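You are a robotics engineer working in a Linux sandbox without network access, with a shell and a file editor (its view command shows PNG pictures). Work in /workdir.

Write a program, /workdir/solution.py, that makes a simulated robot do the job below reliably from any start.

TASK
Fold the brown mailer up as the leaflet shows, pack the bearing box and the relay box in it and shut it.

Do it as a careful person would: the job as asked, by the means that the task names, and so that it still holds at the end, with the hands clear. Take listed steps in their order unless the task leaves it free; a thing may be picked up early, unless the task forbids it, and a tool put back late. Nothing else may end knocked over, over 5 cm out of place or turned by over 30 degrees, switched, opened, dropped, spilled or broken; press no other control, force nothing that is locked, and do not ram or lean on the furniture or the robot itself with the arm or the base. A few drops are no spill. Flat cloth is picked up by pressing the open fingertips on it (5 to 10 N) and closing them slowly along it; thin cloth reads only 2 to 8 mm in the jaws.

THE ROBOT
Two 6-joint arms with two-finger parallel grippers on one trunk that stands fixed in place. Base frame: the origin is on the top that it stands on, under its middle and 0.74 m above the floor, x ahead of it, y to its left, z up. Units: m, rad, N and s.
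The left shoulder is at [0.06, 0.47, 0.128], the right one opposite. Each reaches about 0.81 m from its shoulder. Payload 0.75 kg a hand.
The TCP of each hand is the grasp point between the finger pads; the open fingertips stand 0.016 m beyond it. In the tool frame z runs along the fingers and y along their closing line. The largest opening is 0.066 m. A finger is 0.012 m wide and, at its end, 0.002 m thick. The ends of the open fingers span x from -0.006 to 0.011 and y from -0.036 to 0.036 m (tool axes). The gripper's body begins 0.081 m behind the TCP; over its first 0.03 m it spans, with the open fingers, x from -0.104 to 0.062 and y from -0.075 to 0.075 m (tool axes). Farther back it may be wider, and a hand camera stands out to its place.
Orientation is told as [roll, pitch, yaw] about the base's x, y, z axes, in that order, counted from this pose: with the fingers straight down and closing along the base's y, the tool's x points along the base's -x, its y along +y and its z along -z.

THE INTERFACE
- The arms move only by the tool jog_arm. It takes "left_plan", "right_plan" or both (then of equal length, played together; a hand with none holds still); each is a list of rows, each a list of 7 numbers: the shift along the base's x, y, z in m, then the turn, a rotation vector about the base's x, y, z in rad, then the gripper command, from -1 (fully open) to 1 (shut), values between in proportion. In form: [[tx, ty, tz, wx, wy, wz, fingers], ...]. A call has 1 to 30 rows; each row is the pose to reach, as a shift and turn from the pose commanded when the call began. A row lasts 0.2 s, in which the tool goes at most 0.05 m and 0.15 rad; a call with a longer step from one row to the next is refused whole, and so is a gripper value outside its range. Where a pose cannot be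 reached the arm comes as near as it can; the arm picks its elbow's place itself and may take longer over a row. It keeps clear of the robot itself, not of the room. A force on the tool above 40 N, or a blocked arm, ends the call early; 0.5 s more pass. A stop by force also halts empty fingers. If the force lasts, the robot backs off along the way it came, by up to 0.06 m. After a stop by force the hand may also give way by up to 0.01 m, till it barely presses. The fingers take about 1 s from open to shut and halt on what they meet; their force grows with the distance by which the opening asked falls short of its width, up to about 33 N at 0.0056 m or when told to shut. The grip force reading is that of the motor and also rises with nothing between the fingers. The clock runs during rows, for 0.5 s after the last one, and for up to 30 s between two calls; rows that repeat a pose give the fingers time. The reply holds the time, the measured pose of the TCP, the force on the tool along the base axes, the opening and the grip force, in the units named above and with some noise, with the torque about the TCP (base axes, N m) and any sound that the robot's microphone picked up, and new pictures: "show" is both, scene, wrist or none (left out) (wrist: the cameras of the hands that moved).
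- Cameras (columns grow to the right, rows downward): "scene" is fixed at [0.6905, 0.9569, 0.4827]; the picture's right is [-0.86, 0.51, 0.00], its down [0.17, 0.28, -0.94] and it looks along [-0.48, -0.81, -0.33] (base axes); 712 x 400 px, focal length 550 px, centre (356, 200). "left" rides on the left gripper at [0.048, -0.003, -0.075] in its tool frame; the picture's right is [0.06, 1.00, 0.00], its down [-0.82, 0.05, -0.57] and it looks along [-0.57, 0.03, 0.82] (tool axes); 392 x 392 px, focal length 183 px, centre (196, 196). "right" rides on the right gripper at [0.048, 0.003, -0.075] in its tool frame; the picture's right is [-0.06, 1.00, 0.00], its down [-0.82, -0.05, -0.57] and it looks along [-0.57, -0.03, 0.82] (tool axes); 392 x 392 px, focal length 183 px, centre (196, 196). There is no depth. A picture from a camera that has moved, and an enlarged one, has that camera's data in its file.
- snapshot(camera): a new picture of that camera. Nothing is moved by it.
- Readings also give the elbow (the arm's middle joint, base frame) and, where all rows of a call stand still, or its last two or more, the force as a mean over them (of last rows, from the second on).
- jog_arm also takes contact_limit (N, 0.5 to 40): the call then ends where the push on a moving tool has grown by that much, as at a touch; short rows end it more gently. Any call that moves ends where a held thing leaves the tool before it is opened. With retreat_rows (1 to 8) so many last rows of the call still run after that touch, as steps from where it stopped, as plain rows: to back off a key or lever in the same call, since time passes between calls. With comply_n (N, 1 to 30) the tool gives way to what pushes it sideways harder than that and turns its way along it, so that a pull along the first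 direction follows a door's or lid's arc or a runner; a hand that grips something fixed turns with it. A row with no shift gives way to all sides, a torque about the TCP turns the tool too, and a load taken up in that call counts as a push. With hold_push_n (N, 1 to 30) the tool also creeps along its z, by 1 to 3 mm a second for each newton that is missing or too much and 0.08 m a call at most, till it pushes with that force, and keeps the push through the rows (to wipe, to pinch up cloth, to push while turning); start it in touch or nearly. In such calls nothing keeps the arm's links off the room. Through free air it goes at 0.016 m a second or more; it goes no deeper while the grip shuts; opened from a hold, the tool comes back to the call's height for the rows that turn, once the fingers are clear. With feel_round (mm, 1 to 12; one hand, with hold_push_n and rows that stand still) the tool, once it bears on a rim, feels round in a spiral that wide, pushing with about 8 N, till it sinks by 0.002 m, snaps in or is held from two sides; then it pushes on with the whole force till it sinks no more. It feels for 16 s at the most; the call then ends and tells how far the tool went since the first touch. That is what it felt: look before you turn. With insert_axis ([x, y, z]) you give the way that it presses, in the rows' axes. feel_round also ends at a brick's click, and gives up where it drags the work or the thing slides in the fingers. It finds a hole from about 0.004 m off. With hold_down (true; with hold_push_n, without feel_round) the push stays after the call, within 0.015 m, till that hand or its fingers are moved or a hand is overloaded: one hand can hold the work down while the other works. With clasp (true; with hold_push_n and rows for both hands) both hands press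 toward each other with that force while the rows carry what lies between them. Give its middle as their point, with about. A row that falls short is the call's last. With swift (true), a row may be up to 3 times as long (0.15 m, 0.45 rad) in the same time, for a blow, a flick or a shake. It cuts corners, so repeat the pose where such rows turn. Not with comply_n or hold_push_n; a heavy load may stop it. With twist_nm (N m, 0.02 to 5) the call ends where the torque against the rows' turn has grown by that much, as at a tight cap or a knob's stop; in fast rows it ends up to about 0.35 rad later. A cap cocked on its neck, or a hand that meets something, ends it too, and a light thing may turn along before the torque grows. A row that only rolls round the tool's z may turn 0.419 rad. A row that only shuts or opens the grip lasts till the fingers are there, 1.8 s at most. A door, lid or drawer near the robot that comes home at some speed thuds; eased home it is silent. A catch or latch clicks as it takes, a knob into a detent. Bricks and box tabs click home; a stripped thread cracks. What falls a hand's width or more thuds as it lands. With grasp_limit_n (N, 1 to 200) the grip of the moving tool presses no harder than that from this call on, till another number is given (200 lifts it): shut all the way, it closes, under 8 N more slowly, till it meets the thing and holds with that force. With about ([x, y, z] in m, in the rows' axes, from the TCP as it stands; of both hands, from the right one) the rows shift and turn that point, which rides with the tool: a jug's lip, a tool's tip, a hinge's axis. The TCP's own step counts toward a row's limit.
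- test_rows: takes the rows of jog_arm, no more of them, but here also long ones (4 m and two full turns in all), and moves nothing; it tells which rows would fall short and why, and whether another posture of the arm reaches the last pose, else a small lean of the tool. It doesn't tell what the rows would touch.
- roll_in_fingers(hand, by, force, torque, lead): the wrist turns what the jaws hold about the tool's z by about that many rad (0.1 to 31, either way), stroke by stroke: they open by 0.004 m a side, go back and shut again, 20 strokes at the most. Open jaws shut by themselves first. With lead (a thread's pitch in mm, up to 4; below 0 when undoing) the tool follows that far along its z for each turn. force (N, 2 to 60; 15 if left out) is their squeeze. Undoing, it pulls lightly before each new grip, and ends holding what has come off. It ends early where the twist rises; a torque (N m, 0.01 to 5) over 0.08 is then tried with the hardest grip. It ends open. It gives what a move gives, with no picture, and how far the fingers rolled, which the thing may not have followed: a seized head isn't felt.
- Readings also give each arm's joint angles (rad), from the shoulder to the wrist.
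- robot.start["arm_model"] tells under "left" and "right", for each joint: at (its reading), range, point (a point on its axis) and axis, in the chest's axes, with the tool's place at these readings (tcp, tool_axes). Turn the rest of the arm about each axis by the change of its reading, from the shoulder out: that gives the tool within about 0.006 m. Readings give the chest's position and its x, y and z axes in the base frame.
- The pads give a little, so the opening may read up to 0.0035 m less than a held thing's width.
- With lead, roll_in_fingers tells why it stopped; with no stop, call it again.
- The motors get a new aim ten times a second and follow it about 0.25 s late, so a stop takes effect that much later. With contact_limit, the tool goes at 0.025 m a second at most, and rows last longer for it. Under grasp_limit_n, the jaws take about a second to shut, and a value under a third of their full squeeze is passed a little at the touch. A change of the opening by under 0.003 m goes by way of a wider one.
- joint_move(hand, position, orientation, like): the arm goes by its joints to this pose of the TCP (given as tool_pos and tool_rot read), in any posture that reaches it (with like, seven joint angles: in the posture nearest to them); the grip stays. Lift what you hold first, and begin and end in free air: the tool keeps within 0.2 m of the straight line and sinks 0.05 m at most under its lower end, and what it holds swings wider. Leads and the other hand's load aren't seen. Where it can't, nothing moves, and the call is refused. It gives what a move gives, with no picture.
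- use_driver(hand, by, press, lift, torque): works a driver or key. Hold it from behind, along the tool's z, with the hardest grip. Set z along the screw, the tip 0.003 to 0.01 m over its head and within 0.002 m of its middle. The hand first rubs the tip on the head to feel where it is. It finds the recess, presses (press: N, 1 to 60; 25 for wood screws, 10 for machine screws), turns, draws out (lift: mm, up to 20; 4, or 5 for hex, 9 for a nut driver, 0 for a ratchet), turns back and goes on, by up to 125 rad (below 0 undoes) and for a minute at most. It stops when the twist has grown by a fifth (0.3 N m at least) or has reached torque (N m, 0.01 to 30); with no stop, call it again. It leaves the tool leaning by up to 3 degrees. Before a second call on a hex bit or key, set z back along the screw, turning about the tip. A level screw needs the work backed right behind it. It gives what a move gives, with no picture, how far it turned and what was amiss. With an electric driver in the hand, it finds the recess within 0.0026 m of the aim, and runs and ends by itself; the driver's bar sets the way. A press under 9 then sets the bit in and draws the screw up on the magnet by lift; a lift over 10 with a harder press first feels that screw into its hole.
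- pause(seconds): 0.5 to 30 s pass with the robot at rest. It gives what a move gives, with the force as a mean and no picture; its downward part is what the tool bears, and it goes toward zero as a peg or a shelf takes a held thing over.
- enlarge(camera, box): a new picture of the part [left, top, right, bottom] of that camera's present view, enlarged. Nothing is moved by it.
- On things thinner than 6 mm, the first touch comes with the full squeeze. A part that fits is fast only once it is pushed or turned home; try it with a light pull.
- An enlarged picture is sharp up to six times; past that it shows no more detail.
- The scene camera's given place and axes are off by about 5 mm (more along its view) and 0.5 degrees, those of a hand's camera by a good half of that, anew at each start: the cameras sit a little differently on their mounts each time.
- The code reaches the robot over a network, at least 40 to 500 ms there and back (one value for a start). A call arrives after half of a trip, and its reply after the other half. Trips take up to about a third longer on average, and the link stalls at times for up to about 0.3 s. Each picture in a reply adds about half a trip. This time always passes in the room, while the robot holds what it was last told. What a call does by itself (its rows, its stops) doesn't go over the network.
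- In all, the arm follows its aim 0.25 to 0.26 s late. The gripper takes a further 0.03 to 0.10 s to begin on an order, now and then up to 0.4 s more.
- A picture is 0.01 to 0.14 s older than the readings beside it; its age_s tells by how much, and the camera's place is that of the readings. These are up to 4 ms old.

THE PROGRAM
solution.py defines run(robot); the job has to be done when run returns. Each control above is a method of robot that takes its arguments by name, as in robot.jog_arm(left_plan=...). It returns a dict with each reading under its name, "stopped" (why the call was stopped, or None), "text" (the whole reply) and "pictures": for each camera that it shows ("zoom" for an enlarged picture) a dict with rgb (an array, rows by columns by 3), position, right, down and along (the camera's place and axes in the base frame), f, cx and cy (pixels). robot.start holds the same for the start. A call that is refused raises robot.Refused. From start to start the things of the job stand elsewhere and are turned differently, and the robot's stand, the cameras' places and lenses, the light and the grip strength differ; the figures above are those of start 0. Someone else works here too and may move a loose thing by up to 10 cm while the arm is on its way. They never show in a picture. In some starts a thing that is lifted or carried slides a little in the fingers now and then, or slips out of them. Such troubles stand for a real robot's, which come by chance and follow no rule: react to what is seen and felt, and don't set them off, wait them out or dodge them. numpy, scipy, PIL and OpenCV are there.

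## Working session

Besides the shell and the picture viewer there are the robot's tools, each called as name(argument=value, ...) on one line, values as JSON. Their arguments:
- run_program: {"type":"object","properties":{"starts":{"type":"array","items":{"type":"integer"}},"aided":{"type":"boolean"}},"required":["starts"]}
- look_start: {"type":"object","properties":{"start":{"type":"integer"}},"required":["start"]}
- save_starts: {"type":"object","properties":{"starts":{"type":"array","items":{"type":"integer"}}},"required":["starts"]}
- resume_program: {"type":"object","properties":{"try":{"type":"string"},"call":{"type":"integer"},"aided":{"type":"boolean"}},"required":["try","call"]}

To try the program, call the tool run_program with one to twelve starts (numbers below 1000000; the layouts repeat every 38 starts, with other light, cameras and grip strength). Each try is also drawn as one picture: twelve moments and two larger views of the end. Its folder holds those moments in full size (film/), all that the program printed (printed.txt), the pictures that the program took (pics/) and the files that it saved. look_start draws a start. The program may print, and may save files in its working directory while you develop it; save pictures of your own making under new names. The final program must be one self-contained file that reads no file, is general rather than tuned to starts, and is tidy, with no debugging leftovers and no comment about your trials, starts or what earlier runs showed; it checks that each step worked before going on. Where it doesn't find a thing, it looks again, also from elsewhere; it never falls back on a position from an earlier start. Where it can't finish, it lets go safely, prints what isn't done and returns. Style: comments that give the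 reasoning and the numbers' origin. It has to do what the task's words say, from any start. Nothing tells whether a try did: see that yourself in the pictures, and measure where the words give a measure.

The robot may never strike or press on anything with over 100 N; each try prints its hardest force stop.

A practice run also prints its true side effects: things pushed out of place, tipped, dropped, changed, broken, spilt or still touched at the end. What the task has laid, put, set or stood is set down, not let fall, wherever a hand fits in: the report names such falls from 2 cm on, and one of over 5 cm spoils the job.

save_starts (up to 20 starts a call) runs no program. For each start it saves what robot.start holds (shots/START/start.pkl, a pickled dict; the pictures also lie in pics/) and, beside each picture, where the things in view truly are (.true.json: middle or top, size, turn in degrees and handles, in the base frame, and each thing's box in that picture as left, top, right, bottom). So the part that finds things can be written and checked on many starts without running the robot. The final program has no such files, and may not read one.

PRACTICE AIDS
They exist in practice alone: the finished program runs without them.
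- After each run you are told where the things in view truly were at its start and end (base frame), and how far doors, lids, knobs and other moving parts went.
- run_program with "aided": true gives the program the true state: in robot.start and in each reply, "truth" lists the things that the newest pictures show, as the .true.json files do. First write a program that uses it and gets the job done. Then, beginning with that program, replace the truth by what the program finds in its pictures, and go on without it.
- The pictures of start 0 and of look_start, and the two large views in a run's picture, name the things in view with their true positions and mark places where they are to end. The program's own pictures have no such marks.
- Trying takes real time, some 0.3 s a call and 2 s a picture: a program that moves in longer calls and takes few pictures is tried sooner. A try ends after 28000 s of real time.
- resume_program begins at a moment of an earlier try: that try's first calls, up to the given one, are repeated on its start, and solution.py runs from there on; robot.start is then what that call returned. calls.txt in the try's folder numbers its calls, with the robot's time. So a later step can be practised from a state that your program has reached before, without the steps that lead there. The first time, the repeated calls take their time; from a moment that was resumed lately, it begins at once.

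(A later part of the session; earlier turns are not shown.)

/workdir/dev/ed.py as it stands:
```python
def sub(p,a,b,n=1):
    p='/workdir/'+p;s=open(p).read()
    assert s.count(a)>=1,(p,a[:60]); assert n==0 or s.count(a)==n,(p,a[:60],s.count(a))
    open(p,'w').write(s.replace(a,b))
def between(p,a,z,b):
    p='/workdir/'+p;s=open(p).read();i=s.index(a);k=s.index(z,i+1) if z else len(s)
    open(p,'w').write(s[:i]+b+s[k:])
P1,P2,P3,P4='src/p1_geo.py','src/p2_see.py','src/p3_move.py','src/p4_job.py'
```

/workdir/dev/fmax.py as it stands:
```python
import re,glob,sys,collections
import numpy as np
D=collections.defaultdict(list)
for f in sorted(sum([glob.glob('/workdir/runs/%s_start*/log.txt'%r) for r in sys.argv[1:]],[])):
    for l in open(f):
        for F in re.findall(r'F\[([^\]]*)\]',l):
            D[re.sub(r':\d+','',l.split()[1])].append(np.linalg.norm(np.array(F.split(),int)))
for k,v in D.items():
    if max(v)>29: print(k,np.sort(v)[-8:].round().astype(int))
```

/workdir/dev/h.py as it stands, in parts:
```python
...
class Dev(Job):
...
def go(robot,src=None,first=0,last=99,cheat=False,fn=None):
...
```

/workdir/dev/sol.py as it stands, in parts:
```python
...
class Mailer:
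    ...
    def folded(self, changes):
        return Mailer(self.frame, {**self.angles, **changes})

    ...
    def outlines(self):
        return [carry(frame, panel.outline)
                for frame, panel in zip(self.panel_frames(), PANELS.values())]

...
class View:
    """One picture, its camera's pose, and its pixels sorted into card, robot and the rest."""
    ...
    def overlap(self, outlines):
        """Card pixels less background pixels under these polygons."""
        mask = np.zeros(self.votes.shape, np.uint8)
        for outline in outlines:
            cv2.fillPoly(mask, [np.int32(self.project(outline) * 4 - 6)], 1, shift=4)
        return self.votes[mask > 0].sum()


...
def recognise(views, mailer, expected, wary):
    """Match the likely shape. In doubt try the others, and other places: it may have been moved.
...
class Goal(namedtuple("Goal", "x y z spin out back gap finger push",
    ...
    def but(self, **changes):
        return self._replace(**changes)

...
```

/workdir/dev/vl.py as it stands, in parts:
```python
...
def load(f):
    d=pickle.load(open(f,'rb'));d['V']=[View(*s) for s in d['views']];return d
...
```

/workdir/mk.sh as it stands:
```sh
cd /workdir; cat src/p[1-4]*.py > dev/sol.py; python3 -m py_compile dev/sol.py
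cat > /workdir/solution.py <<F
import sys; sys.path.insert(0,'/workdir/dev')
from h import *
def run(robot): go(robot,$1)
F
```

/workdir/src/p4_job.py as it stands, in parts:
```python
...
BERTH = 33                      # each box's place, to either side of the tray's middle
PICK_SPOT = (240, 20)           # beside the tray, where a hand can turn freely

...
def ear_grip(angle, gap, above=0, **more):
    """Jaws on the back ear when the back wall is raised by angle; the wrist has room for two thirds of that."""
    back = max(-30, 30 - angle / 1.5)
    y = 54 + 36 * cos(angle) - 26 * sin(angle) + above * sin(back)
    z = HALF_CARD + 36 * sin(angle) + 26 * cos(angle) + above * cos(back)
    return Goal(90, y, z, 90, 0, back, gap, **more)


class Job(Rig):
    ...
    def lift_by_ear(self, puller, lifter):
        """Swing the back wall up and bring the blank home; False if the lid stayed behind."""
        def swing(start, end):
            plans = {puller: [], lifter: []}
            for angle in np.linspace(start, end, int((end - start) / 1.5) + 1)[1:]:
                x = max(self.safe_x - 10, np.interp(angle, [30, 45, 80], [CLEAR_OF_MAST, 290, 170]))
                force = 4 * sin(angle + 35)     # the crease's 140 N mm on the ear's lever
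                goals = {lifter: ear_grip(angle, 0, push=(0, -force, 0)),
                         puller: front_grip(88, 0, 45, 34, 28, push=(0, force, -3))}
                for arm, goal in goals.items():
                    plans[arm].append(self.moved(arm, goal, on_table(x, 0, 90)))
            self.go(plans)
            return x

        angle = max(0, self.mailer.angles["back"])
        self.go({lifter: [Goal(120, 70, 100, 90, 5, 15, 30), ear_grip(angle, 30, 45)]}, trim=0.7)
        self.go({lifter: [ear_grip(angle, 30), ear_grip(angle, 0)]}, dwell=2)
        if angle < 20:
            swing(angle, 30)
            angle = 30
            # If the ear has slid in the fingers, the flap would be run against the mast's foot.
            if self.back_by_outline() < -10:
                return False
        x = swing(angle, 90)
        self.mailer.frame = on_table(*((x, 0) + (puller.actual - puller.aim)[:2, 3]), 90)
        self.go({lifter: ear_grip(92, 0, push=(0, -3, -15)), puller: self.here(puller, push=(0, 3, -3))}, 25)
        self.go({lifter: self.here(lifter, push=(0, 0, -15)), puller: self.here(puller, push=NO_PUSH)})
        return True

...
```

run_program(starts=[33,37,71,75,23,26], aided=true)

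```text
start 33: the program ran to its end; ended at 362 s after 190 calls; force stops 0; side effects: none; picture: runs/085_start33/film.png
truly, at the start (base frame, m): brown mailer middle [0.223, -0.076, 0.002], turned 105.0 degrees; bearing box middle [0.219, -0.383, 0.008], turned -54.0 degrees; brown mailer inside top [0.219, -0.077, 0.003], turned 105.0 degrees; relay box middle [0.092, 0.198, 0.009], turned 95.0 degrees; brown mailer right front ear middle [0.273, 0.055, 0.002], turned to -0.0 degrees (shut 90.0, open 0.0); brown mailer front wall middle [0.303, -0.054, 0.002], turned to 0.0 degrees (shut 90.0, open 0.0); brown mailer right outer wall middle [0.191, 0.043, 0.002], turned to -0.0 degrees (shut 90.0, open 0.0); brown mailer right wall top middle [0.183, 0.075, 0.002], turned to 0.0 degrees (shut 90.0, open 0.0); brown mailer right inner wall middle [0.174, 0.106, 0.002], turned to 0.0 degrees (shut 90.0, open 0.0); brown mailer left front ear middle [0.332, -0.164, 0.002], turned to -0.0 degrees (shut 90.0, open 0.0); brown mailer left inner wall middle [0.272, -0.257, 0.002], turned to 0.0 degrees (shut 90.0, open 0.0); brown mailer right back ear middle [0.114, 0.013, 0.002], turned to 0.0 degrees (shut 90.0, open 0.0); brown mailer back wall middle [0.142, -0.097, 0.002], turned to -0.0 degrees (shut 90.0, open 0.0); brown mailer left wall top middle [0.263, -0.226, 0.002], turned to 0.0 degrees (shut 90.0, open 0.0); brown mailer left outer wall middle [0.255, -0.194, 0.002], turned to -0.0 degrees (shut 90.0, open 0.0); brown mailer left back ear middle [0.173, -0.207, 0.002], turned to 0.0 degrees (shut 90.0, open 0.0)
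truly, at the end (base frame, m): brown mailer middle [0.231, -0.004, 0.002], turned 91.0 degrees; bearing box middle [0.219, -0.383, 0.008], turned -54.0 degrees; brown mailer inside top [0.227, -0.004, 0.003], turned 91.0 degrees; relay box middle [0.092, 0.198, 0.009], turned 95.0 degrees; brown mailer left inner wall middle [0.235, -0.191, 0.01], turned to 15.5 degrees (shut 90.0, open 0.0); brown mailer left front ear middle [0.264, -0.093, 0.03], turned to 92.4 degrees (shut 90.0, open 0.0); brown mailer right inner wall middle [0.228, 0.183, 0.009], turned to 14.9 degrees (shut 90.0, open 0.0); brown mailer left wall top middle [0.235, -0.16, 0.002], turned to 0.8 degrees (shut 90.0, open 0.0); brown mailer right front ear middle [0.26, 0.084, 0.03], turned to 94.5 degrees (shut 90.0, open 0.0); brown mailer right wall top middle [0.228, 0.152, 0.002], turned to 0.7 degrees (shut 90.0, open 0.0); brown mailer left outer wall middle [0.234, -0.127, 0.002], turned to 0.0 degrees (shut 90.0, open 0.0); brown mailer right outer wall middle [0.229, 0.119, 0.002], turned to -0.0 degrees (shut 90.0, open 0.0); brown mailer left back ear middle [0.151, -0.094, 0.025], turned to 94.6 degrees (shut 90.0, open 0.0); brown mailer right back ear middle [0.148, 0.082, 0.025], turned to 94.8 degrees (shut 90.0, open 0.0); brown mailer front wall middle [0.286, -0.003, 0.031], turned to 89.1 degrees (shut 90.0, open 0.0); brown mailer left lid wing middle [0.068, -0.111, 0.002], turned to 0.8 degrees (shut 90.0, open 0.0)
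truly, parts that move: brown mailer right front ear turns from 90 (shut) to 0 (open) degrees: -0 at the start, -28.2 to 158.5 on the way, 94.5 at the end; brown mailer front wall turns from 90 (shut) to 0 (open) degrees: 0 at the start, 0 to 148.6 on the way, 89.1 at the end; brown mailer right outer wall turns from 90 (shut) to 0 (open) degrees: -0 at the start, -0.2 to 0.3 on the way, -0 at the end; brown mailer right wall top turns from 90 (shut) to 0 (open) degrees: 0 at the start, 0 to 5.4 on the way, 0.7 at the end; brown mailer right inner wall turns from 90 (shut) to 0 (open) degrees: 0 at the start, 0 to 40.2 on the way, 14.9 at the end; brown mailer left front ear turns from 90 (shut) to 0 (open) degrees: -0 at the start, -28.2 to 159 on the way, 92.4 at the end; brown mailer left inner wall turns from 90 (shut) to 0 (open) degrees: 0 at the start, 0 to 40.1 on the way, 15.5 at the end; brown mailer right back ear turns from 90 (shut) to 0 (open) degrees: 0 at the start, 0 to 172 on the way, 94.8 at the end

start 37: the program ran to its end; ended at 349 s after 190 calls; force stops 0; side effects: none; picture: runs/085_start37/film.png
truly, at the start (base frame, m): brown mailer middle [0.213, 0.098, 0.002], turned 114.0 degrees; bearing box middle [0.038, -0.14, 0.008], turned -13.0 degrees; brown mailer inside top [0.209, 0.096, 0.003], turned 114.0 degrees; relay box middle [0.266, 0.338, 0.009], turned 162.0 degrees; brown mailer right front ear middle [0.242, 0.235, 0.002], turned to -0.0 degrees (shut 90.0, open 0.0); brown mailer right inner wall middle [0.137, 0.27, 0.002], turned to 0.0 degrees (shut 90.0, open 0.0); brown mailer right wall top middle [0.15, 0.24, 0.002], turned to 0.0 degrees (shut 90.0, open 0.0); brown mailer right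 outer wall middle [0.163, 0.21, 0.002], turned to -0.0 degrees (shut 90.0, open 0.0); brown mailer front wall middle [0.289, 0.131, 0.002], turned to 0.0 degrees (shut 90.0, open 0.0); brown mailer right back ear middle [0.092, 0.169, 0.002], turned to 0.0 degrees (shut 90.0, open 0.0); brown mailer left front ear middle [0.334, 0.027, 0.002], turned to -0.0 degrees (shut 90.0, open 0.0); brown mailer back wall middle [0.136, 0.064, 0.002], turned to -0.0 degrees (shut 90.0, open 0.0)
truly, at the end (base frame, m): brown mailer middle [0.22, 0.002, 0.002], turned 93.0 degrees; bearing box middle [0.039, -0.202, 0.008], turned -13.0 degrees; brown mailer inside top [0.216, 0.002, 0.003], turned 93.0 degrees; relay box middle [0.266, 0.338, 0.009], turned 162.0 degrees; brown mailer left inner wall middle [0.229, -0.185, 0.01], turned to 14.9 degrees (shut 90.0, open 0.0); brown mailer right front ear middle [0.247, 0.092, 0.031], turned to 93.1 degrees (shut 90.0, open 0.0); brown mailer right inner wall middle [0.211, 0.189, 0.009], turned to 14.2 degrees (shut 90.0, open 0.0); brown mailer left front ear middle [0.256, -0.085, 0.031], turned to 93.6 degrees (shut 90.0, open 0.0); brown mailer left wall top middle [0.227, -0.154, 0.002], turned to 1.2 degrees (shut 90.0, open 0.0); brown mailer right wall top middle [0.213, 0.158, 0.002], turned to 1.1 degrees (shut 90.0, open 0.0); brown mailer left outer wall middle [0.226, -0.121, 0.002], turned to 0.0 degrees (shut 90.0, open 0.0); brown mailer right outer wall middle [0.214, 0.125, 0.002], turned to -0.0 degrees (shut 90.0, open 0.0); brown mailer left back ear middle [0.142, -0.09, 0.025], turned to 94.6 degrees (shut 90.0, open 0.0); brown mailer right back ear middle [0.134, 0.086, 0.025], turned to 95.1 degrees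 (shut 90.0, open 0.0); brown mailer front wall middle [0.275, 0.005, 0.031], turned to 87.7 degrees (shut 90.0, open 0.0); brown mailer left lid wing middle [0.059, -0.109, 0.002], turned to 0.8 degrees (shut 90.0, open 0.0)
truly, parts that move: brown mailer right front ear turns from 90 (shut) to 0 (open) degrees: -0 at the start, -27.8 to 157.2 on the way, 93.1 at the end; brown mailer right inner wall turns from 90 (shut) to 0 (open) degrees: 0 at the start, 0 to 39.3 on the way, 14.2 at the end; brown mailer right wall top turns from 90 (shut) to 0 (open) degrees: 0 at the start, 0 to 7.6 on the way, 1.1 at the end; brown mailer right outer wall turns from 90 (shut) to 0 (open) degrees: -0 at the start, -0.2 to 0.6 on the way, -0 at the end; brown mailer front wall turns from 90 (shut) to 0 (open) degrees: 0 at the start, 0 to 148 on the way, 87.7 at the end; brown mailer right back ear turns from 90 (shut) to 0 (open) degrees: 0 at the start, 0 to 172 on the way, 95.1 at the end; brown mailer left front ear turns from 90 (shut) to 0 (open) degrees: -0 at the start, -27.8 to 156.8 on the way, 93.6 at the end; brown mailer back wall turns from 90 (shut) to 0 (open) degrees: -0 at the start, -0 to 0.5 on the way, 0 at the end

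start 71: the program ran to its end; ended at 452 s after 190 calls; force stops 1, the hardest at 40 N; side effects: none; picture: runs/085_start71/film.png
truly, at the start (base frame, m): brown mailer middle [0.223, -0.076, 0.002], turned 105.0 degrees; bearing box middle [0.219, -0.383, 0.008], turned -54.0 degrees; brown mailer inside top [0.219, -0.077, 0.003], turned 105.0 degrees; relay box middle [0.092, 0.198, 0.009], turned 95.0 degrees; brown mailer right front ear middle [0.273, 0.055, 0.002], turned to -0.0 degrees (shut 90.0, open 0.0); brown mailer front wall middle [0.303, -0.054, 0.002], turned to 0.0 degrees (shut 90.0, open 0.0); brown mailer right outer wall middle [0.191, 0.043, 0.002], turned to -0.0 degrees (shut 90.0, open 0.0); brown mailer right wall top middle [0.183, 0.075, 0.002], turned to 0.0 degrees (shut 90.0, open 0.0); brown mailer right inner wall middle [0.174, 0.106, 0.002], turned to 0.0 degrees (shut 90.0, open 0.0); brown mailer left front ear middle [0.332, -0.164, 0.002], turned to -0.0 degrees (shut 90.0, open 0.0); brown mailer right back ear middle [0.114, 0.013, 0.002], turned to 0.0 degrees (shut 90.0, open 0.0); brown mailer back wall middle [0.142, -0.097, 0.002], turned to -0.0 degrees (shut 90.0, open 0.0); brown mailer left outer wall middle [0.255, -0.194, 0.002], turned to -0.0 degrees (shut 90.0, open 0.0); brown mailer left inner wall middle [0.272, -0.257, 0.002], turned to 0.0 degrees (shut 90.0, open 0.0); brown mailer left wall top middle [0.263, -0.226, 0.002], turned to 0.0 degrees (shut 90.0, open 0.0); brown mailer left back ear middle [0.173, -0.207, 0.002], turned to 0.0 degrees (shut 90.0, open 0.0)
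truly, at the end (base frame, m): brown mailer middle [0.231, -0.003, 0.002], turned 92.0 degrees; bearing box middle [0.219, -0.383, 0.008], turned -54.0 degrees; brown mailer inside top [0.227, -0.003, 0.003], turned 92.0 degrees; relay box middle [0.092, 0.198, 0.009], turned 95.0 degrees; brown mailer right inner wall middle [0.224, 0.184, 0.01], turned to 15.1 degrees (shut 90.0, open 0.0); brown mailer right front ear middle [0.262, 0.086, 0.033], turned to 93.8 degrees (shut 90.0, open 0.0); brown mailer left inner wall middle [0.239, -0.19, 0.01], turned to 14.9 degrees (shut 90.0, open 0.0); brown mailer left front ear middle [0.269, -0.09, 0.033], turned to 93.1 degrees (shut 90.0, open 0.0); brown mailer right wall top middle [0.225, 0.153, 0.002], turned to 0.8 degrees (shut 90.0, open 0.0); brown mailer left wall top middle [0.237, -0.159, 0.002], turned to 1.1 degrees (shut 90.0, open 0.0); brown mailer left outer wall middle [0.236, -0.126, 0.002], turned to 0.1 degrees (shut 90.0, open 0.0); brown mailer right outer wall middle [0.226, 0.12, 0.002], turned to -0.0 degrees (shut 90.0, open 0.0); brown mailer left back ear middle [0.153, -0.094, 0.025], turned to 96.6 degrees (shut 90.0, open 0.0); brown mailer right back ear middle [0.146, 0.081, 0.025], turned to 96.2 degrees (shut 90.0, open 0.0); brown mailer front wall middle [0.289, -0.001, 0.031], turned to 82.4 degrees (shut 90.0, open 0.0); brown mailer left lid wing middle [0.07, -0.113, 0.002], turned to 1.0 degrees (shut 90.0, open 0.0)
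truly, parts that move: brown mailer right front ear turns from 90 (shut) to 0 (open) degrees: -0 at the start, -32.1 to 157.2 on the way, 93.8 at the end; brown mailer front wall turns from 90 (shut) to 0 (open) degrees: 0 at the start, 0 to 149.4 on the way, 82.4 at the end; brown mailer right outer wall turns from 90 (shut) to 0 (open) degrees: -0 at the start, -0.2 to 0.9 on the way, -0 at the end; brown mailer right wall top turns from 90 (shut) to 0 (open) degrees: 0 at the start, 0 to 5.8 on the way, 0.8 at the end; brown mailer right inner wall turns from 90 (shut) to 0 (open) degrees: 0 at the start, 0 to 39.5 on the way, 15.1 at the end; brown mailer left front ear turns from 90 (shut) to 0 (open) degrees: -0 at the start, -32.1 to 158.9 on the way, 93.1 at the end; brown mailer right back ear turns from 90 (shut) to 0 (open) degrees: 0 at the start, 0 to 171.8 on the way, 96.2 at the end; brown mailer back wall turns from 90 (shut) to 0 (open) degrees: -0 at the start, -0 to 0.1 on the way, 0 at the end

start 75: the program ran to its end; ended at 381 s after 190 calls; force stops 0; side effects: none; picture: runs/085_start75/film.png
truly, at the start (base frame, m): brown mailer middle [0.213, 0.098, 0.002], turned 114.0 degrees; bearing box middle [0.038, -0.14, 0.008], turned -13.0 degrees; brown mailer inside top [0.209, 0.096, 0.003], turned 114.0 degrees; relay box middle [0.266, 0.338, 0.009], turned 162.0 degrees; brown mailer right front ear middle [0.242, 0.235, 0.002], turned to -0.0 degrees (shut 90.0, open 0.0); brown mailer right inner wall middle [0.137, 0.27, 0.002], turned to 0.0 degrees (shut 90.0, open 0.0); brown mailer right wall top middle [0.15, 0.24, 0.002], turned to 0.0 degrees (shut 90.0, open 0.0); brown mailer right outer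 wall middle [0.163, 0.21, 0.002], turned to -0.0 degrees (shut 90.0, open 0.0); brown mailer front wall middle [0.289, 0.131, 0.002], turned to 0.0 degrees (shut 90.0, open 0.0); brown mailer right back ear middle [0.092, 0.169, 0.002], turned to 0.0 degrees (shut 90.0, open 0.0); brown mailer left front ear middle [0.334, 0.027, 0.002], turned to -0.0 degrees (shut 90.0, open 0.0); brown mailer back wall middle [0.136, 0.064, 0.002], turned to -0.0 degrees (shut 90.0, open 0.0)
truly, at the end (base frame, m): brown mailer middle [0.219, -0.001, 0.002], turned 92.0 degrees; bearing box middle [-0.037, -0.182, 0.008], turned -7.0 degrees; brown mailer inside top [0.215, -0.001, 0.003], turned 92.0 degrees; relay box middle [0.266, 0.338, 0.009], turned 162.0 degrees; brown mailer left inner wall middle [0.227, -0.188, 0.01], turned to 14.6 degrees (shut 90.0, open 0.0); brown mailer left front ear middle [0.255, -0.088, 0.031], turned to 93.8 degrees (shut 90.0, open 0.0); brown mailer right front ear middle [0.248, 0.089, 0.031], turned to 93.3 degrees (shut 90.0, open 0.0); brown mailer right inner wall middle [0.211, 0.186, 0.009], turned to 13.9 degrees (shut 90.0, open 0.0); brown mailer left wall top middle [0.226, -0.157, 0.002], turned to 1.2 degrees (shut 90.0, open 0.0); brown mailer right wall top middle [0.213, 0.155, 0.002], turned to 0.8 degrees (shut 90.0, open 0.0); brown mailer left outer wall middle [0.224, -0.124, 0.002], turned to 0.0 degrees (shut 90.0, open 0.0); brown mailer right outer wall middle [0.214, 0.122, 0.002], turned to -0.0 degrees (shut 90.0, open 0.0); brown mailer left back ear middle [0.141, -0.092, 0.025], turned to 95.7 degrees (shut 90.0, open 0.0); brown mailer right back ear middle [0.133, 0.083, 0.025], turned to 95.5 degrees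 (shut 90.0, open 0.0); brown mailer front wall middle [0.275, 0.002, 0.031], turned to 85.5 degrees (shut 90.0, open 0.0); brown mailer left lid wing middle [0.058, -0.111, 0.002], turned to 0.5 degrees (shut 90.0, open 0.0)
truly, parts that move: brown mailer right front ear turns from 90 (shut) to 0 (open) degrees: -0 at the start, -33.7 to 157.6 on the way, 93.3 at the end; brown mailer right inner wall turns from 90 (shut) to 0 (open) degrees: 0 at the start, 0 to 39 on the way, 13.9 at the end; brown mailer right wall top turns from 90 (shut) to 0 (open) degrees: 0 at the start, 0 to 5.1 on the way, 0.8 at the end; brown mailer right outer wall turns from 90 (shut) to 0 (open) degrees: -0 at the start, -0.2 to 0.6 on the way, -0 at the end; brown mailer front wall turns from 90 (shut) to 0 (open) degrees: 0 at the start, 0 to 149.8 on the way, 85.5 at the end; brown mailer right back ear turns from 90 (shut) to 0 (open) degrees: 0 at the start, 0 to 172 on the way, 95.5 at the end; brown mailer left front ear turns from 90 (shut) to 0 (open) degrees: -0 at the start, -33.7 to 157.6 on the way, 93.8 at the end; brown mailer back wall turns from 90 (shut) to 0 (open) degrees: -0 at the start, -0.2 to 0.1 on the way, 0 at the end

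start 23: the program ran to its end; ended at 359 s after 200 calls; force stops 0; side effects: none; picture: runs/085_start23/film.png
truly, at the start (base frame, m): brown mailer middle [0.192, -0.044, 0.002], turned 56.0 degrees; bearing box middle [0.135, -0.317, 0.008], turned -84.0 degrees; brown mailer inside top [0.188, -0.042, 0.003], turned 56.0 degrees; relay box middle [0.081, 0.229, 0.009], turned -3.0 degrees; brown mailer right front ear middle [0.323, 0.004, 0.002], turned to -0.0 degrees (shut 90.0, open 0.0); brown mailer right wall top middle [0.278, 0.085, 0.002], turned to 0.0 degrees (shut 90.0, open 0.0); brown mailer right inner wall middle [0.296, 0.112, 0.002], turned to 0.0 degrees (shut 90.0, open 0.0); brown mailer right outer wall middle [0.26, 0.058, 0.002], turned to -0.0 degrees (shut 90.0, open 0.0); brown mailer front wall middle [0.261, -0.091, 0.002], turned to 0.0 degrees (shut 90.0, open 0.0); brown mailer right back ear middle [0.187, 0.096, 0.002], turned to 0.0 degrees (shut 90.0, open 0.0); brown mailer back wall middle [0.122, 0.002, 0.002], turned to -0.0 degrees (shut 90.0, open 0.0); brown mailer right lid wing middle [0.112, 0.134, 0.002], turned to 0.0 degrees (shut 90.0, open 0.0); brown mailer left front ear middle [0.196, -0.184, 0.002], turned to -0.0 degrees (shut 90.0, open 0.0); brown mailer lid middle [0.054, 0.048, 0.002], turned to -0.0 degrees (shut 90.0, open 0.0); brown mailer left outer wall middle [0.123, -0.146, 0.002], turned to -0.0 degrees (shut 90.0, open 0.0); brown mailer left back ear middle [0.06, -0.093, 0.002], turned to 0.0 degrees (shut 90.0, open 0.0)
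truly, at the end (base frame, m): brown mailer middle [0.209, 0.003, 0.002], turned 87.0 degrees; bearing box middle [0.135, -0.317, 0.008], turned -84.0 degrees; brown mailer inside top [0.205, 0.003, 0.003], turned 87.0 degrees; relay box middle [0.081, 0.229, 0.009], turned -3.0 degrees; brown mailer right inner wall middle [0.218, 0.19, 0.01], turned to 15.2 degrees (shut 90.0, open 0.0); brown mailer left front ear middle [0.237, -0.087, 0.031], turned to 93.4 degrees (shut 90.0, open 0.0); brown mailer right front ear middle [0.246, 0.089, 0.031], turned to 94.0 degrees (shut 90.0, open 0.0); brown mailer left inner wall middle [0.2, -0.184, 0.009], turned to 13.8 degrees (shut 90.0, open 0.0); brown mailer right wall top middle [0.217, 0.159, 0.002], turned to 0.8 degrees (shut 90.0, open 0.0); brown mailer left wall top middle [0.202, -0.153, 0.002], turned to 0.8 degrees (shut 90.0, open 0.0); brown mailer right outer wall middle [0.215, 0.126, 0.002], turned to 0.0 degrees (shut 90.0, open 0.0); brown mailer left outer wall middle [0.203, -0.12, 0.002], turned to 0.1 degrees (shut 90.0, open 0.0); brown mailer right back ear middle [0.131, 0.095, 0.025], turned to 94.8 degrees (shut 90.0, open 0.0); brown mailer left back ear middle [0.123, -0.081, 0.025], turned to 94.1 degrees (shut 90.0, open 0.0); brown mailer front wall middle [0.265, 0.0, 0.031], turned to 85.9 degrees (shut 90.0, open 0.0); brown mailer right lid wing middle [0.048, 0.114, 0.002], turned to 0.9 degrees (shut 90.0, open 0.0)
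truly, parts that move: brown mailer right front ear turns from 90 (shut) to 0 (open) degrees: -0 at the start, -27.8 to 157.6 on the way, 94 at the end; brown mailer right wall top turns from 90 (shut) to 0 (open) degrees: 0 at the start, 0 to 5.6 on the way, 0.8 at the end; brown mailer right inner wall turns from 90 (shut) to 0 (open) degrees: 0 at the start, 0 to 40 on the way, 15.2 at the end; brown mailer right outer wall turns from 90 (shut) to 0 (open) degrees: -0 at the start, -0.2 to 0.6 on the way, 0 at the end; brown mailer front wall turns from 90 (shut) to 0 (open) degrees: 0 at the start, 0 to 148.4 on the way, 85.9 at the end; brown mailer right back ear turns from 90 (shut) to 0 (open) degrees: 0 at the start, 0 to 172 on the way, 94.8 at the end; brown mailer back wall turns from 90 (shut) to 0 (open) degrees: -0 at the start, -0 to 0.1 on the way, 0 at the end; brown mailer right lid wing turns from 90 (shut) to 0 (open) degrees: 0 at the start, 0 to 0.9 on the way, 0.9 at the end

start 26: the program ran to its end; ended at 371 s after 180 calls; force stops 0; side effects: none; picture: runs/085_start26/film.png
truly, at the start (base frame, m): brown mailer middle [0.211, 0.042, 0.002], turned 89.0 degrees; bearing box middle [0.14, -0.274, 0.008], turned -66.0 degrees; brown mailer inside top [0.207, 0.043, 0.003], turned 89.0 degrees; relay box middle [0.047, 0.273, 0.009], turned 128.0 degrees; brown mailer left front ear middle [0.291, -0.072, 0.002], turned to -0.0 degrees (shut 90.0, open 0.0); brown mailer left wall top middle [0.209, -0.113, 0.002], turned to 0.0 degrees (shut 90.0, open 0.0); brown mailer left outer wall middle [0.209, -0.081, 0.002], turned to -0.0 degrees (shut 90.0, open 0.0); brown mailer right front ear middle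 [0.294, 0.155, 0.002], turned to -0.0 degrees (shut 90.0, open 0.0); brown mailer left inner wall middle [0.208, -0.146, 0.002], turned to 0.0 degrees (shut 90.0, open 0.0); brown mailer right outer wall middle [0.212, 0.165, 0.002], turned to -0.0 degrees (shut 90.0, open 0.0); brown mailer right wall top middle [0.213, 0.198, 0.002], turned to 0.0 degrees (shut 90.0, open 0.0); brown mailer front wall middle [0.294, 0.041, 0.002], turned to 0.0 degrees (shut 90.0, open 0.0); brown mailer right inner wall middle [0.213, 0.231, 0.002], turned to 0.0 degrees (shut 90.0, open 0.0); brown mailer left back ear middle [0.127, -0.07, 0.002], turned to 0.0 degrees (shut 90.0, open 0.0); brown mailer right back ear middle [0.13, 0.157, 0.002], turned to 0.0 degrees (shut 90.0, open 0.0); brown mailer back wall middle [0.127, 0.044, 0.002], turned to -0.0 degrees (shut 90.0, open 0.0)
truly, at the end (base frame, m): brown mailer middle [0.216, 0.001, 0.002], turned 88.0 degrees; bearing box middle [0.14, -0.274, 0.008], turned -66.0 degrees; brown mailer inside top [0.212, 0.001, 0.003], turned 88.0 degrees; relay box middle [0.047, 0.273, 0.009], turned 128.0 degrees; brown mailer left inner wall middle [0.211, -0.186, 0.01], turned to 15.3 degrees (shut 90.0, open 0.0); brown mailer left front ear middle [0.246, -0.088, 0.031], turned to 93.8 degrees (shut 90.0, open 0.0); brown mailer right inner wall middle [0.221, 0.188, 0.01], turned to 16.3 degrees (shut 90.0, open 0.0); brown mailer right front ear middle [0.251, 0.088, 0.031], turned to 93.9 degrees (shut 90.0, open 0.0); brown mailer left wall top middle [0.212, -0.155, 0.002], turned to 1.2 degrees (shut 90.0, open 0.0); brown mailer right wall top middle [0.221, 0.157, 0.002], turned to 1.1 degrees (shut 90.0, open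 0.0); brown mailer left outer wall middle [0.213, -0.122, 0.002], turned to 0.1 degrees (shut 90.0, open 0.0); brown mailer right outer wall middle [0.22, 0.124, 0.002], turned to -0.0 degrees (shut 90.0, open 0.0); brown mailer right back ear middle [0.137, 0.091, 0.025], turned to 95.9 degrees (shut 90.0, open 0.0); brown mailer left back ear middle [0.132, -0.085, 0.025], turned to 95.4 degrees (shut 90.0, open 0.0); brown mailer front wall middle [0.272, -0.001, 0.031], turned to 87.0 degrees (shut 90.0, open 0.0); brown mailer right lid wing middle [0.053, 0.109, 0.002], turned to 0.7 degrees (shut 90.0, open 0.0)
truly, parts that move: brown mailer left front ear turns from 90 (shut) to 0 (open) degrees: -0 at the start, -31.8 to 157.1 on the way, 93.8 at the end; brown mailer left wall top turns from 90 (shut) to 0 (open) degrees: 0 at the start, 0 to 6.6 on the way, 1.2 at the end; brown mailer left outer wall turns from 90 (shut) to 0 (open) degrees: -0 at the start, -0.2 to 0.3 on the way, 0.1 at the end; brown mailer right front ear turns from 90 (shut) to 0 (open) degrees: -0 at the start, -31.8 to 157.5 on the way, 93.9 at the end; brown mailer left inner wall turns from 90 (shut) to 0 (open) degrees: 0 at the start, 0 to 39.8 on the way, 15.3 at the end; brown mailer right outer wall turns from 90 (shut) to 0 (open) degrees: -0 at the start, -0.2 to 0.7 on the way, -0 at the end; brown mailer right wall top turns from 90 (shut) to 0 (open) degrees: 0 at the start, 0 to 6.1 on the way, 1.1 at the end; brown mailer front wall turns from 90 (shut) to 0 (open) degrees: 0 at the start, 0 to 149.4 on the way, 87 at the end
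```

```bash
cd /workdir && for r in runs/085*; do echo "## $r"; grep -v "^  File\|^    \|Traceback" $r/out.txt | cut -c1-330; done; grep -B6 -A6 '!!' runs/085_start71/log.txt | cut -c1-220; grep -h "scoop_front:[0-9]*/against" runs/085*/log.txt | cut -c1-200; python3 dev/fmax.py 085; python3 -m pyflakes dev/sol.py 2>&1 | head
```

```text
## runs/085_start23
cal [ 3.  -1.5] -0.1 [ 11  -5  -4  -7 -27 -40] [-1.1  1.1  2.3] [ -5   1   2 -14  -2  32] [ 0.1 -2.3 -3. ]
ok0@24 ok1@59 ok2@99 ok3@147 ok4@195 FAILED 5 raise the back wall 199 NameError("name 'CLEAR_OF_MAST' is not defined")
NameError: name 'CLEAR_OF_MAST' is not defined
## runs/085_start26
cal [ 1.  -0.9] 0.2 [-26  -4   6  58  -2 -19] [-3.2  1.1  8.9] [  9  -3   3 -32 -11  -1] [-2.9  0.   0.8]
ok0@24 ok1@50 ok2@79 ok3@127 ok4@175 FAILED 5 raise the back wall 179 NameError("name 'CLEAR_OF_MAST' is not defined")
NameError: name 'CLEAR_OF_MAST' is not defined
## runs/085_start33
cal [-3.1 -0.2] 0.3 [ -2 -10   9   1  29 -21] [0.  1.4 2.6] [  4 -14  17  13 -12 -62] [-2.8  1.2 -5.2]
ok0@24 ok1@60 ok2@89 ok3@137 ok4@185 FAILED 5 raise the back wall 189 NameError("name 'CLEAR_OF_MAST' is not defined")
NameError: name 'CLEAR_OF_MAST' is not defined
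## runs/085_start37
cal [-2.5  0.3] -0.5 [-13 -11  11  34   1   9] [-0.8  1.9 -8. ] [ -8 -14  17  12   6 -63] [-0.6 -1.   2.5]
ok0@24 ok1@60 ok2@89 ok3@137 ok4@185 FAILED 5 raise the back wall 189 NameError("name 'CLEAR_OF_MAST' is not defined")
NameError: name 'CLEAR_OF_MAST' is not defined
## runs/085_start71
cal [-3.4 -0.2] 0.3 [ -3 -13  13   0  27 -25] [-0.7  1.9  1.1] [  3 -12  16  12 -12 -61] [-0.8 -1.4 -5.1]
ok0@24 ok1@60   !! 65 fold_front:1184/pinch_up:1172 ['stopped in row 11 (left hand): the force on the tool passed its limit at 40 N (the reading']
ok2@89 ok3@137 ok4@185 FAILED 5 raise the back wall 189 NameError("name 'CLEAR_OF_MAST' is not defined")
NameError: name 'CLEAR_OF_MAST' is not defined
## runs/085_start75
cal [-0.8  1.3] -0.5 [-11  -9   7  36   3  12] [-3.2 -0.9  1.8] [ -7  -9  12  14   7 -71] [ 0.5  0.4 -2.6]
ok0@24 ok1@60 ok2@89 ok3@137 ok4@185 FAILED 5 raise the back wall 189 NameError("name 'CLEAR_OF_MAST' is not defined")
NameError: name 'CLEAR_OF_MAST' is not defined
60 wait:700 | 
== 2 fold the front wall
61 pinch_up:1167/press:786 +[ 45 -49  14] e[0 1 2] F[4 3 3] w66 | 
62 pinch_up:1167/press:790 +[ 45 -51   4] e[ 0 -1  0] F[-6 -3 14] w66 | 
63 pinch_up:1167/press:797 +[ 45 -51   4] e[0 0 0] F[-2  0 28] w66 | 
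64 fold_front:1184/pinch_up:1170 +[ 45 -50   4] e[0 1 0] F[-7 -6 21] w60 | 
65 fold_front:1184/pinch_up:1172 +[ 46 -52   3] e[ 1  0 -1] F[2 1 1] w55 | front=10 !!
66 fold_front:1184/pinch_up:1175 +[ 42 -53  11] e[-3 -2  7] F[-6 -1  0] w66 | 
67 pinch_up:1176/lift:802 +[ 39 -56  70] e[-3 -3  9] F[-2  0 -7] w66 | 
68 look:826/stand_back:821 +[155   0 139] e[-5 -1  9] F[-11  -5  -2] w66 -[157  12 133] e[-2  1  3] F[-2 -2  2] w66 | 
look 71 q0.60 0s M(225 -0 92) front=10 err(0.1 0.5 0.1) 
72 fold_front:1189/scoop_front:1224 +[  77 -102   79] e[-3 -2  9] F[7 8 0] w40 -[58 26 65] e[-2 -2  5] F[9 5 2] w0 | 
73 scoop_front:1225/press:786 -[59 27 17] e[-1 -1  5] F[-2 -1  5] w0 | 
88 scoop_front:1228/against_holder:1220 +[ 32 -71  36] e[0 3 0] F[10  7  1] w20 -[62 28  3] e[0 0 0] F[-4  3 26] w0 | front=58 dM(1 2 1) t0
89 scoop_front:1231/against_holder:1220 +[ 32 -71  36] e[0 3 0] F[11 10  2] w2 -[62 28  3] e[0 1 0] F[-12  -3  26] w0 | 
68 scoop_front:1228/against_holder:1220 +[ 34 -73  35] e[ 2  1 -1] F[13  8  0] w20 -[62 28  4] e[1 0 0] F[-4  4 21] w0 | front=58 dM(-0 3 2) t0
69 scoop_front:1231/against_holder:1220 +[ 35 -72  35] e[ 3  2 -1] F[13 13  0] w2 -[62 28  4] e[1 1 0] F[-6 -3 25] w0 | 
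78 scoop_front:1228/against_holder:1220 +[ 35 -73  34] e[ 3  1 -2] F[6 1 0] w21 -[61 29  4] e[0 1 0] F[-8 -1 26] w0 | front=54 dM(0 3 2) t0
79 scoop_front:1231/against_holder:1220 +[ 35 -72  36] e[3 2 0] F[11  9  3] w2 -[61 29  4] e[0 0 0] F[-10  -6  25] w0 | front=58
78 scoop_front:1228/against_holder:1220 +[ 34 -73  34] e[ 2  1 -2] F[13  8 -2] w20 -[61 29  4] e[-1  1  0] F[-5  0 26] w0 | front=58 dM(1 2 1) t0
79 scoop_front:1231/against_holder:1220 +[ 33 -73  34] e[ 1  1 -2] F[14 11  0] w2 -[61 29  4] e[0 1 0] F[-6 -2 22] w0 | 
78 scoop_front:1228/against_holder:1220 +[ 35 -74  37] e[3 0 1] F[10  5  0] w20 -[62 30  3] e[1 1 0] F[-4  2 19] w0 | front=54 dM(2 4 2) t0
79 scoop_front:1231/against_holder:1220 +[ 34 -73  38] e[2 1 2] F[13 10  4] w2 -[62 29  3] e[1 1 0] F[-9 -6 20] w0 | front=56
78 scoop_front:1228/against_holder:1220 +[ 34 -73  36] e[2 1 0] F[9 4 0] w21 -[61 30  3] e[0 1 0] F[-8  0 24] w0 | front=58
79 scoop_front:1231/against_holder:1220 +[ 35 -74  36] e[ 3  0 -1] F[6 3 3] w3 -[61 30  4] e[0 1 0] F[-11  -3  24] w0 | front=56
pinch_up/press [29 29 29 30 30 31 31 32]
fold_front/pinch_up [23 24 25 25 26 26 27 29]
fold_ears/press [25 26 26 27 27 28 31 31]
fold_ears/pinch_up [28 28 28 28 28 29 31 31]
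python3.13: No module named pyflakes
```

```bash
cd /workdir && cat > /tmp/e.py <<'E'
import sys; sys.path.insert(0,'/workdir/dev')
from ed import *
sub(P4,'''PICK_SPOT = (240, 20) ''','''CLEAR_OF_MAST = 327             # the flap ends 277 mm behind the middle, the mast's foot 40 mm ahead
PICK_SPOT = (240, 20) ''')
E
python3 /tmp/e.py && sh mk.sh "src='085_start33',first=5,last=5"
```

```text
(no output)
```

resume_program(try="085_start33", call=185, aided=true)

```text
start 33: the program ran to its end; ended at 399 s after 25 calls; force stops 0; side effects: spares mailer left back ear is still touched; picture: runs/086_start33/film.png
truly, at the start (base frame, m): brown mailer middle [0.223, -0.076, 0.002], turned 105.0 degrees; bearing box middle [0.219, -0.383, 0.008], turned -54.0 degrees; brown mailer inside top [0.219, -0.077, 0.003], turned 105.0 degrees; relay box middle [0.092, 0.198, 0.009], turned 95.0 degrees; brown mailer right front ear middle [0.273, 0.055, 0.002], turned to -0.0 degrees (shut 90.0, open 0.0); brown mailer front wall middle [0.303, -0.054, 0.002], turned to 0.0 degrees (shut 90.0, open 0.0); brown mailer right outer wall middle [0.191, 0.043, 0.002], turned to -0.0 degrees (shut 90.0, open 0.0); brown mailer right wall top middle [0.183, 0.075, 0.002], turned to 0.0 degrees (shut 90.0, open 0.0); brown mailer right inner wall middle [0.174, 0.106, 0.002], turned to 0.0 degrees (shut 90.0, open 0.0); brown mailer left front ear middle [0.332, -0.164, 0.002], turned to -0.0 degrees (shut 90.0, open 0.0); brown mailer left inner wall middle [0.272, -0.257, 0.002], turned to 0.0 degrees (shut 90.0, open 0.0); brown mailer right back ear middle [0.114, 0.013, 0.002], turned to 0.0 degrees (shut 90.0, open 0.0); brown mailer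 back wall middle [0.142, -0.097, 0.002], turned to -0.0 degrees (shut 90.0, open 0.0); brown mailer left wall top middle [0.263, -0.226, 0.002], turned to 0.0 degrees (shut 90.0, open 0.0); brown mailer left outer wall middle [0.255, -0.194, 0.002], turned to -0.0 degrees (shut 90.0, open 0.0); brown mailer left back ear middle [0.173, -0.207, 0.002], turned to 0.0 degrees (shut 90.0, open 0.0)
truly, at the end (base frame, m): brown mailer middle [0.22, 0.005, 0.002], turned 94.0 degrees; bearing box middle [0.219, -0.383, 0.008], turned -54.0 degrees; brown mailer inside top [0.216, 0.005, 0.003], turned 94.0 degrees; relay box middle [0.092, 0.198, 0.009], turned 95.0 degrees; brown mailer left back ear middle [0.196, -0.087, 0.029], turned to 87.2 degrees (shut 90.0, open 0.0); brown mailer left front ear middle [0.257, -0.081, 0.031], turned to 92.4 degrees (shut 90.0, open 0.0); brown mailer left outer wall middle [0.227, -0.117, 0.002], turned to 0.6 degrees (shut 90.0, open 0.0); brown mailer left wall top middle [0.229, -0.15, 0.002], turned to 0.8 degrees (shut 90.0, open 0.0); brown mailer left lid wing middle [0.178, -0.101, 0.113], turned to 0.7 degrees (shut 90.0, open 0.0); brown mailer right lid wing middle [0.165, 0.106, 0.113], turned to 0.8 degrees (shut 90.0, open 0.0); brown mailer back wall middle [0.167, 0.002, 0.031], turned to 92.6 degrees (shut 90.0, open 0.0); brown mailer left inner wall middle [0.231, -0.181, 0.011], turned to 15.4 degrees (shut 90.0, open 0.0); brown mailer front wall middle [0.275, 0.009, 0.031], turned to 87.9 degrees (shut 90.0, open 0.0); brown mailer lid middle [0.171, 0.002, 0.113], turned to 0.5 degrees (shut 90.0, open 0.0); brown mailer right front ear middle [0.246, 0.095, 0.031], turned to 94.5 degrees (shut 90.0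, open 0.0); brown mailer right inner wall middle [0.208, 0.192, 0.01], turned to 14.9 degrees (shut 90.0, open 0.0)
truly, parts that move: brown mailer right front ear turns from 90 (shut) to 0 (open) degrees: -0 at the start, -28.2 to 158.5 on the way, 94.5 at the end; brown mailer front wall turns from 90 (shut) to 0 (open) degrees: 0 at the start, 0 to 148.6 on the way, 87.9 at the end; brown mailer right outer wall turns from 90 (shut) to 0 (open) degrees: -0 at the start, -0.2 to 0.5 on the way, 0.5 at the end; brown mailer right wall top turns from 90 (shut) to 0 (open) degrees: 0 at the start, 0 to 5.4 on the way, 0.7 at the end; brown mailer right inner wall turns from 90 (shut) to 0 (open) degrees: 0 at the start, 0 to 40.2 on the way, 14.9 at the end; brown mailer left front ear turns from 90 (shut) to 0 (open) degrees: -0 at the start, -28.2 to 159 on the way, 92.4 at the end; brown mailer left inner wall turns from 90 (shut) to 0 (open) degrees: 0 at the start, 0 to 40.1 on the way, 15.4 at the end; brown mailer right back ear turns from 90 (shut) to 0 (open) degrees: 0 at the start, 0 to 172 on the way, 94.8 at the end
```

```bash
cd /workdir; R=runs/$(ls runs | tail -1); cat $R/out.txt; cut -c1-200 $R/log.txt
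```

```text
[mid 30/14.0] ok5@209 DONE t=399
== 5 raise the back wall
186 look:826/stand_back:821 +[164   5 133] e[-1  0  3] F[ 2  0 -2] w66 -[156  12 128] e[ 1  0 -2] F[-10  -6  -2] w64 | 
look 189 q0.57 0s M(228 -4 91)  err(-0.2 0.0 0.5) 
190 raise_back:1306/pull_out:1320 +[ 45 -55  87] e[ 0 -1  1] F[9 6 1] w30 | 
191 raise_back:1306/pull_out:1321 +[ 45 -54  35] e[ 0  0 -1] F[4 2 3] w2 |  dM(-0 -2 -0) t0
192 raise_back:1306/pull_out:1322 +[  45 -155   38] e[0 0 2] F[9 9 0] w3 -[156 -45 131] e[0 1 1] F[ 6  7 -3] w64 |  dM(1 -100 -1) t1
look 194 q0.59 0s M(328 0 90)  err(1.4 1.7 0.3) 
195 raise_back:1307/lift_by_ear:1344 -[ 89 114  68] e[-1  1  1] F[10  1  0] w30 |  dM(0 -1 0) t1
196 raise_back:1307/lift_by_ear:1345 -[92 88 27] e[ 2 -2 -1] F[1 1 5] w2 | bear-=90 dM(-1 0 0) t1
197 lift_by_ear:1347/swing:1340 +[ 48 -55  33] e[ 4 -1 -3] F[ 1 -6  2] w2 -[90 73 43] e[ 1 -1  1] F[13 10  0] w2 | front=93 back=14 dM(4 -1 2) t5
201 lift_by_ear:1352/swing:1340 +[51 64 35] e[ 6 -9  0] F[ -4 -14   2] w2 -[ 91 165  45] e[1 9 7] F[13 10  2] w2 | front=91 back=49 dM(5 115 2) t0
202 lift_by_ear:1352/swing:1340 +[52 64 35] e[ 7 -9  0] F[ -5 -10   2] w2 -[ 89 157  45] e[0 1 7] F[16 12 11] w2 | back=60
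203 raise_back:1307/lift_by_ear:1354 +[ 46 -55  35] e[1 1 0] F[-7 -8  2] w2 -[95 15 32] e[  5 -12  -4] F[11  6 13] w2 | back=90 bear-=87 dM(2 1 -0) t0
204 raise_back:1307/lift_by_ear:1355 +[ 47 -57  35] e[ 1 -2  0] F[-9 -6  0] w2 -[94 13 31] e[ 0 -2 -1] F[12  8 18] w2 | front=88 back=93
205 raise_back:1309 +[ 68 -57  82] e[ 1  0 -3] F[-2  0 -7] w36 | 
206 look:826/stand_back:821 +[154 -11 127] e[ 0  0 -3] F[-10  -6   0] w66 | 
look 208 q0.55 0s M(215 5 94) back=92 lid=1 err(0.6 1.5 -0.0) bear-:94/87
209 wait:700 | 
```

```bash
cd /workdir && cat > /tmp/e.py <<'E'
import sys; sys.path.insert(0,'/workdir/dev')
from ed import *
sub(P4,'''    """Jaws on the back ear when the back wall is raised by angle; the wrist has room for two thirds of that."""
    back = max(-30, 30 - angle / 1.5)
''','''    """Jaws on the back ear when the back wall is raised by angle.

    The hand has room to turn by 60 degrees; for the rest the ear pivots between the pads.
    """
    back = np.interp(angle, [0, 30, 90], [30, 0, -30])
''')
E
python3 /tmp/e.py && cat > dev/slipear.py <<'E'
"""Stand-in for an ear that slides: the right hand's grip is eased in one chosen swing."""
from h import *
import h
def run_slip(robot,src,which,last=5,gap=5):
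    count=[0];g0=Dev.go
    def go_(s,plans,*a,**k):
        if sys._getframe(1).f_code.co_name=='swing':
            count[0]+=1
            if count[0] in which:
                n=which[count[0]]
                plans={**plans,s.right:[g.but(gap=gap) if n[0]<=i<n[1] else g for i,g in enumerate(plans[s.right])]}
        return g0(s,plans,*a,**k)
    Dev.go=go_
    h.go(robot,src=src,first=5,last=last)
E
cat > dev/mid.py <<'E'
import sys;sys.path.insert(0,'/workdir/dev')
from h import *
from PIL import Image
ims=[]
for f in sorted(sum([glob.glob('/workdir/runs/%s_*/mid_*.pkl'%r) for r in sys.argv[1:]],[])):
    d=pickle.load(open(f,'rb'));V=[View(*v) for v in d['views']];m=d['guess']
    print(f[14:],d['tang'].get('back'))
    S=np.array([[v.overlap(m.folded({'back':a}).outlines()) for a in range(0,43,6)] for v in V])
    for s in S: print('   ',(s-s.max()).round().astype(int))
    r,q=recognise(V,m,{'back':(0,27,39)},False);print('   rec %.0f q%.2f'%(r.angles['back'],q))
    ims.append(np.concatenate([v[0]['rgb'][:392] for v in d['views']],1))
w=min(i.shape[1] for i in ims)
Image.fromarray(np.concatenate([i[:,:w] for i in ims[-4:]],0)).save('/tmp/m.png')
E
sed -i 's/back_by_outline() < -10/back_by_outline() < 15/' src/p4_job.py
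cat > mks.sh <<'E'
cd /workdir; cat src/p[1-4]*.py > dev/sol.py; python3 -m py_compile dev/sol.py
cat > /workdir/solution.py <<F
import sys; sys.path.insert(0,'/workdir/dev')
from slipear import *
def run(robot): run_slip(robot,$1)
F
E
sh mks.sh "'085_start33',{1:(0,14),3:(8,22)}"
```

```text
(no output)
```

resume_program(try="085_start33", call=185, aided=true)

```text
start 33: the program ran to its end; ended at 503 s after 69 calls; force stops 0; side effects: spares mailer left back ear is still touched; picture: runs/087_start33/film.png
truly, at the start (base frame, m): brown mailer middle [0.223, -0.076, 0.002], turned 105.0 degrees; bearing box middle [0.219, -0.383, 0.008], turned -54.0 degrees; brown mailer inside top [0.219, -0.077, 0.003], turned 105.0 degrees; relay box middle [0.092, 0.198, 0.009], turned 95.0 degrees; brown mailer right front ear middle [0.273, 0.055, 0.002], turned to -0.0 degrees (shut 90.0, open 0.0); brown mailer front wall middle [0.303, -0.054, 0.002], turned to 0.0 degrees (shut 90.0, open 0.0); brown mailer right outer wall middle [0.191, 0.043, 0.002], turned to -0.0 degrees (shut 90.0, open 0.0); brown mailer right wall top middle [0.183, 0.075, 0.002], turned to 0.0 degrees (shut 90.0, open 0.0); brown mailer right inner wall middle [0.174, 0.106, 0.002], turned to 0.0 degrees (shut 90.0, open 0.0); brown mailer left front ear middle [0.332, -0.164, 0.002], turned to -0.0 degrees (shut 90.0, open 0.0); brown mailer left inner wall middle [0.272, -0.257, 0.002], turned to 0.0 degrees (shut 90.0, open 0.0); brown mailer right back ear middle [0.114, 0.013, 0.002], turned to 0.0 degrees (shut 90.0, open 0.0); brown mailer back wall middle [0.142, -0.097, 0.002], turned to -0.0 degrees (shut 90.0, open 0.0); brown mailer left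 wall top middle [0.263, -0.226, 0.002], turned to 0.0 degrees (shut 90.0, open 0.0); brown mailer left outer wall middle [0.255, -0.194, 0.002], turned to -0.0 degrees (shut 90.0, open 0.0); brown mailer left back ear middle [0.173, -0.207, 0.002], turned to 0.0 degrees (shut 90.0, open 0.0)
truly, at the end (base frame, m): brown mailer middle [0.22, 0.006, 0.002], turned 94.0 degrees; bearing box middle [0.219, -0.383, 0.008], turned -54.0 degrees; brown mailer inside top [0.216, 0.006, 0.003], turned 94.0 degrees; relay box middle [0.092, 0.198, 0.009], turned 95.0 degrees; brown mailer left back ear middle [0.197, -0.087, 0.029], turned to 87.0 degrees (shut 90.0, open 0.0); brown mailer left front ear middle [0.257, -0.08, 0.03], turned to 93.6 degrees (shut 90.0, open 0.0); brown mailer left outer wall middle [0.228, -0.117, 0.002], turned to 0.3 degrees (shut 90.0, open 0.0); brown mailer left lid wing middle [0.187, -0.1, 0.112], turned to 0.7 degrees (shut 90.0, open 0.0); brown mailer left wall top middle [0.23, -0.15, 0.002], turned to 0.7 degrees (shut 90.0, open 0.0); brown mailer right lid wing middle [0.174, 0.107, 0.112], turned to 0.7 degrees (shut 90.0, open 0.0); brown mailer back wall middle [0.167, 0.003, 0.031], turned to 92.6 degrees (shut 90.0, open 0.0); brown mailer left inner wall middle [0.232, -0.181, 0.01], turned to 15.4 degrees (shut 90.0, open 0.0); brown mailer lid middle [0.18, 0.003, 0.112], turned to 10.3 degrees (shut 90.0, open 0.0); brown mailer front wall middle [0.275, 0.009, 0.031], turned to 88.0 degrees (shut 90.0, open 0.0); brown mailer right front ear middle [0.245, 0.096, 0.031], turned to 94.4 degrees (shut 90.0, open 0.0); brown mailer right inner wall middle [0.208, 0.193, 0.01], turned to 14.9 degrees (shut 90.0, open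 0.0)
truly, parts that move: brown mailer right front ear turns from 90 (shut) to 0 (open) degrees: -0 at the start, -0 to 94.5 on the way, 94.4 at the end; brown mailer front wall turns from 90 (shut) to 0 (open) degrees: 0 at the start, 0 to 92.5 on the way, 88 at the end; brown mailer right outer wall turns from 90 (shut) to 0 (open) degrees: -0 at the start, -0 to 1 on the way, 0.2 at the end; brown mailer right wall top turns from 90 (shut) to 0 (open) degrees: 0 at the start, 0 to 0.7 on the way, 0.6 at the end; brown mailer right inner wall turns from 90 (shut) to 0 (open) degrees: 0 at the start, 0 to 14.9 on the way, 14.9 at the end; brown mailer left front ear turns from 90 (shut) to 0 (open) degrees: -0 at the start, -0 to 93.7 on the way, 93.6 at the end; brown mailer left inner wall turns from 90 (shut) to 0 (open) degrees: 0 at the start, 0 to 15.5 on the way, 15.4 at the end; brown mailer right back ear turns from 90 (shut) to 0 (open) degrees: 0 at the start, 0 to 94.8 on the way, 94.6 at the end
```

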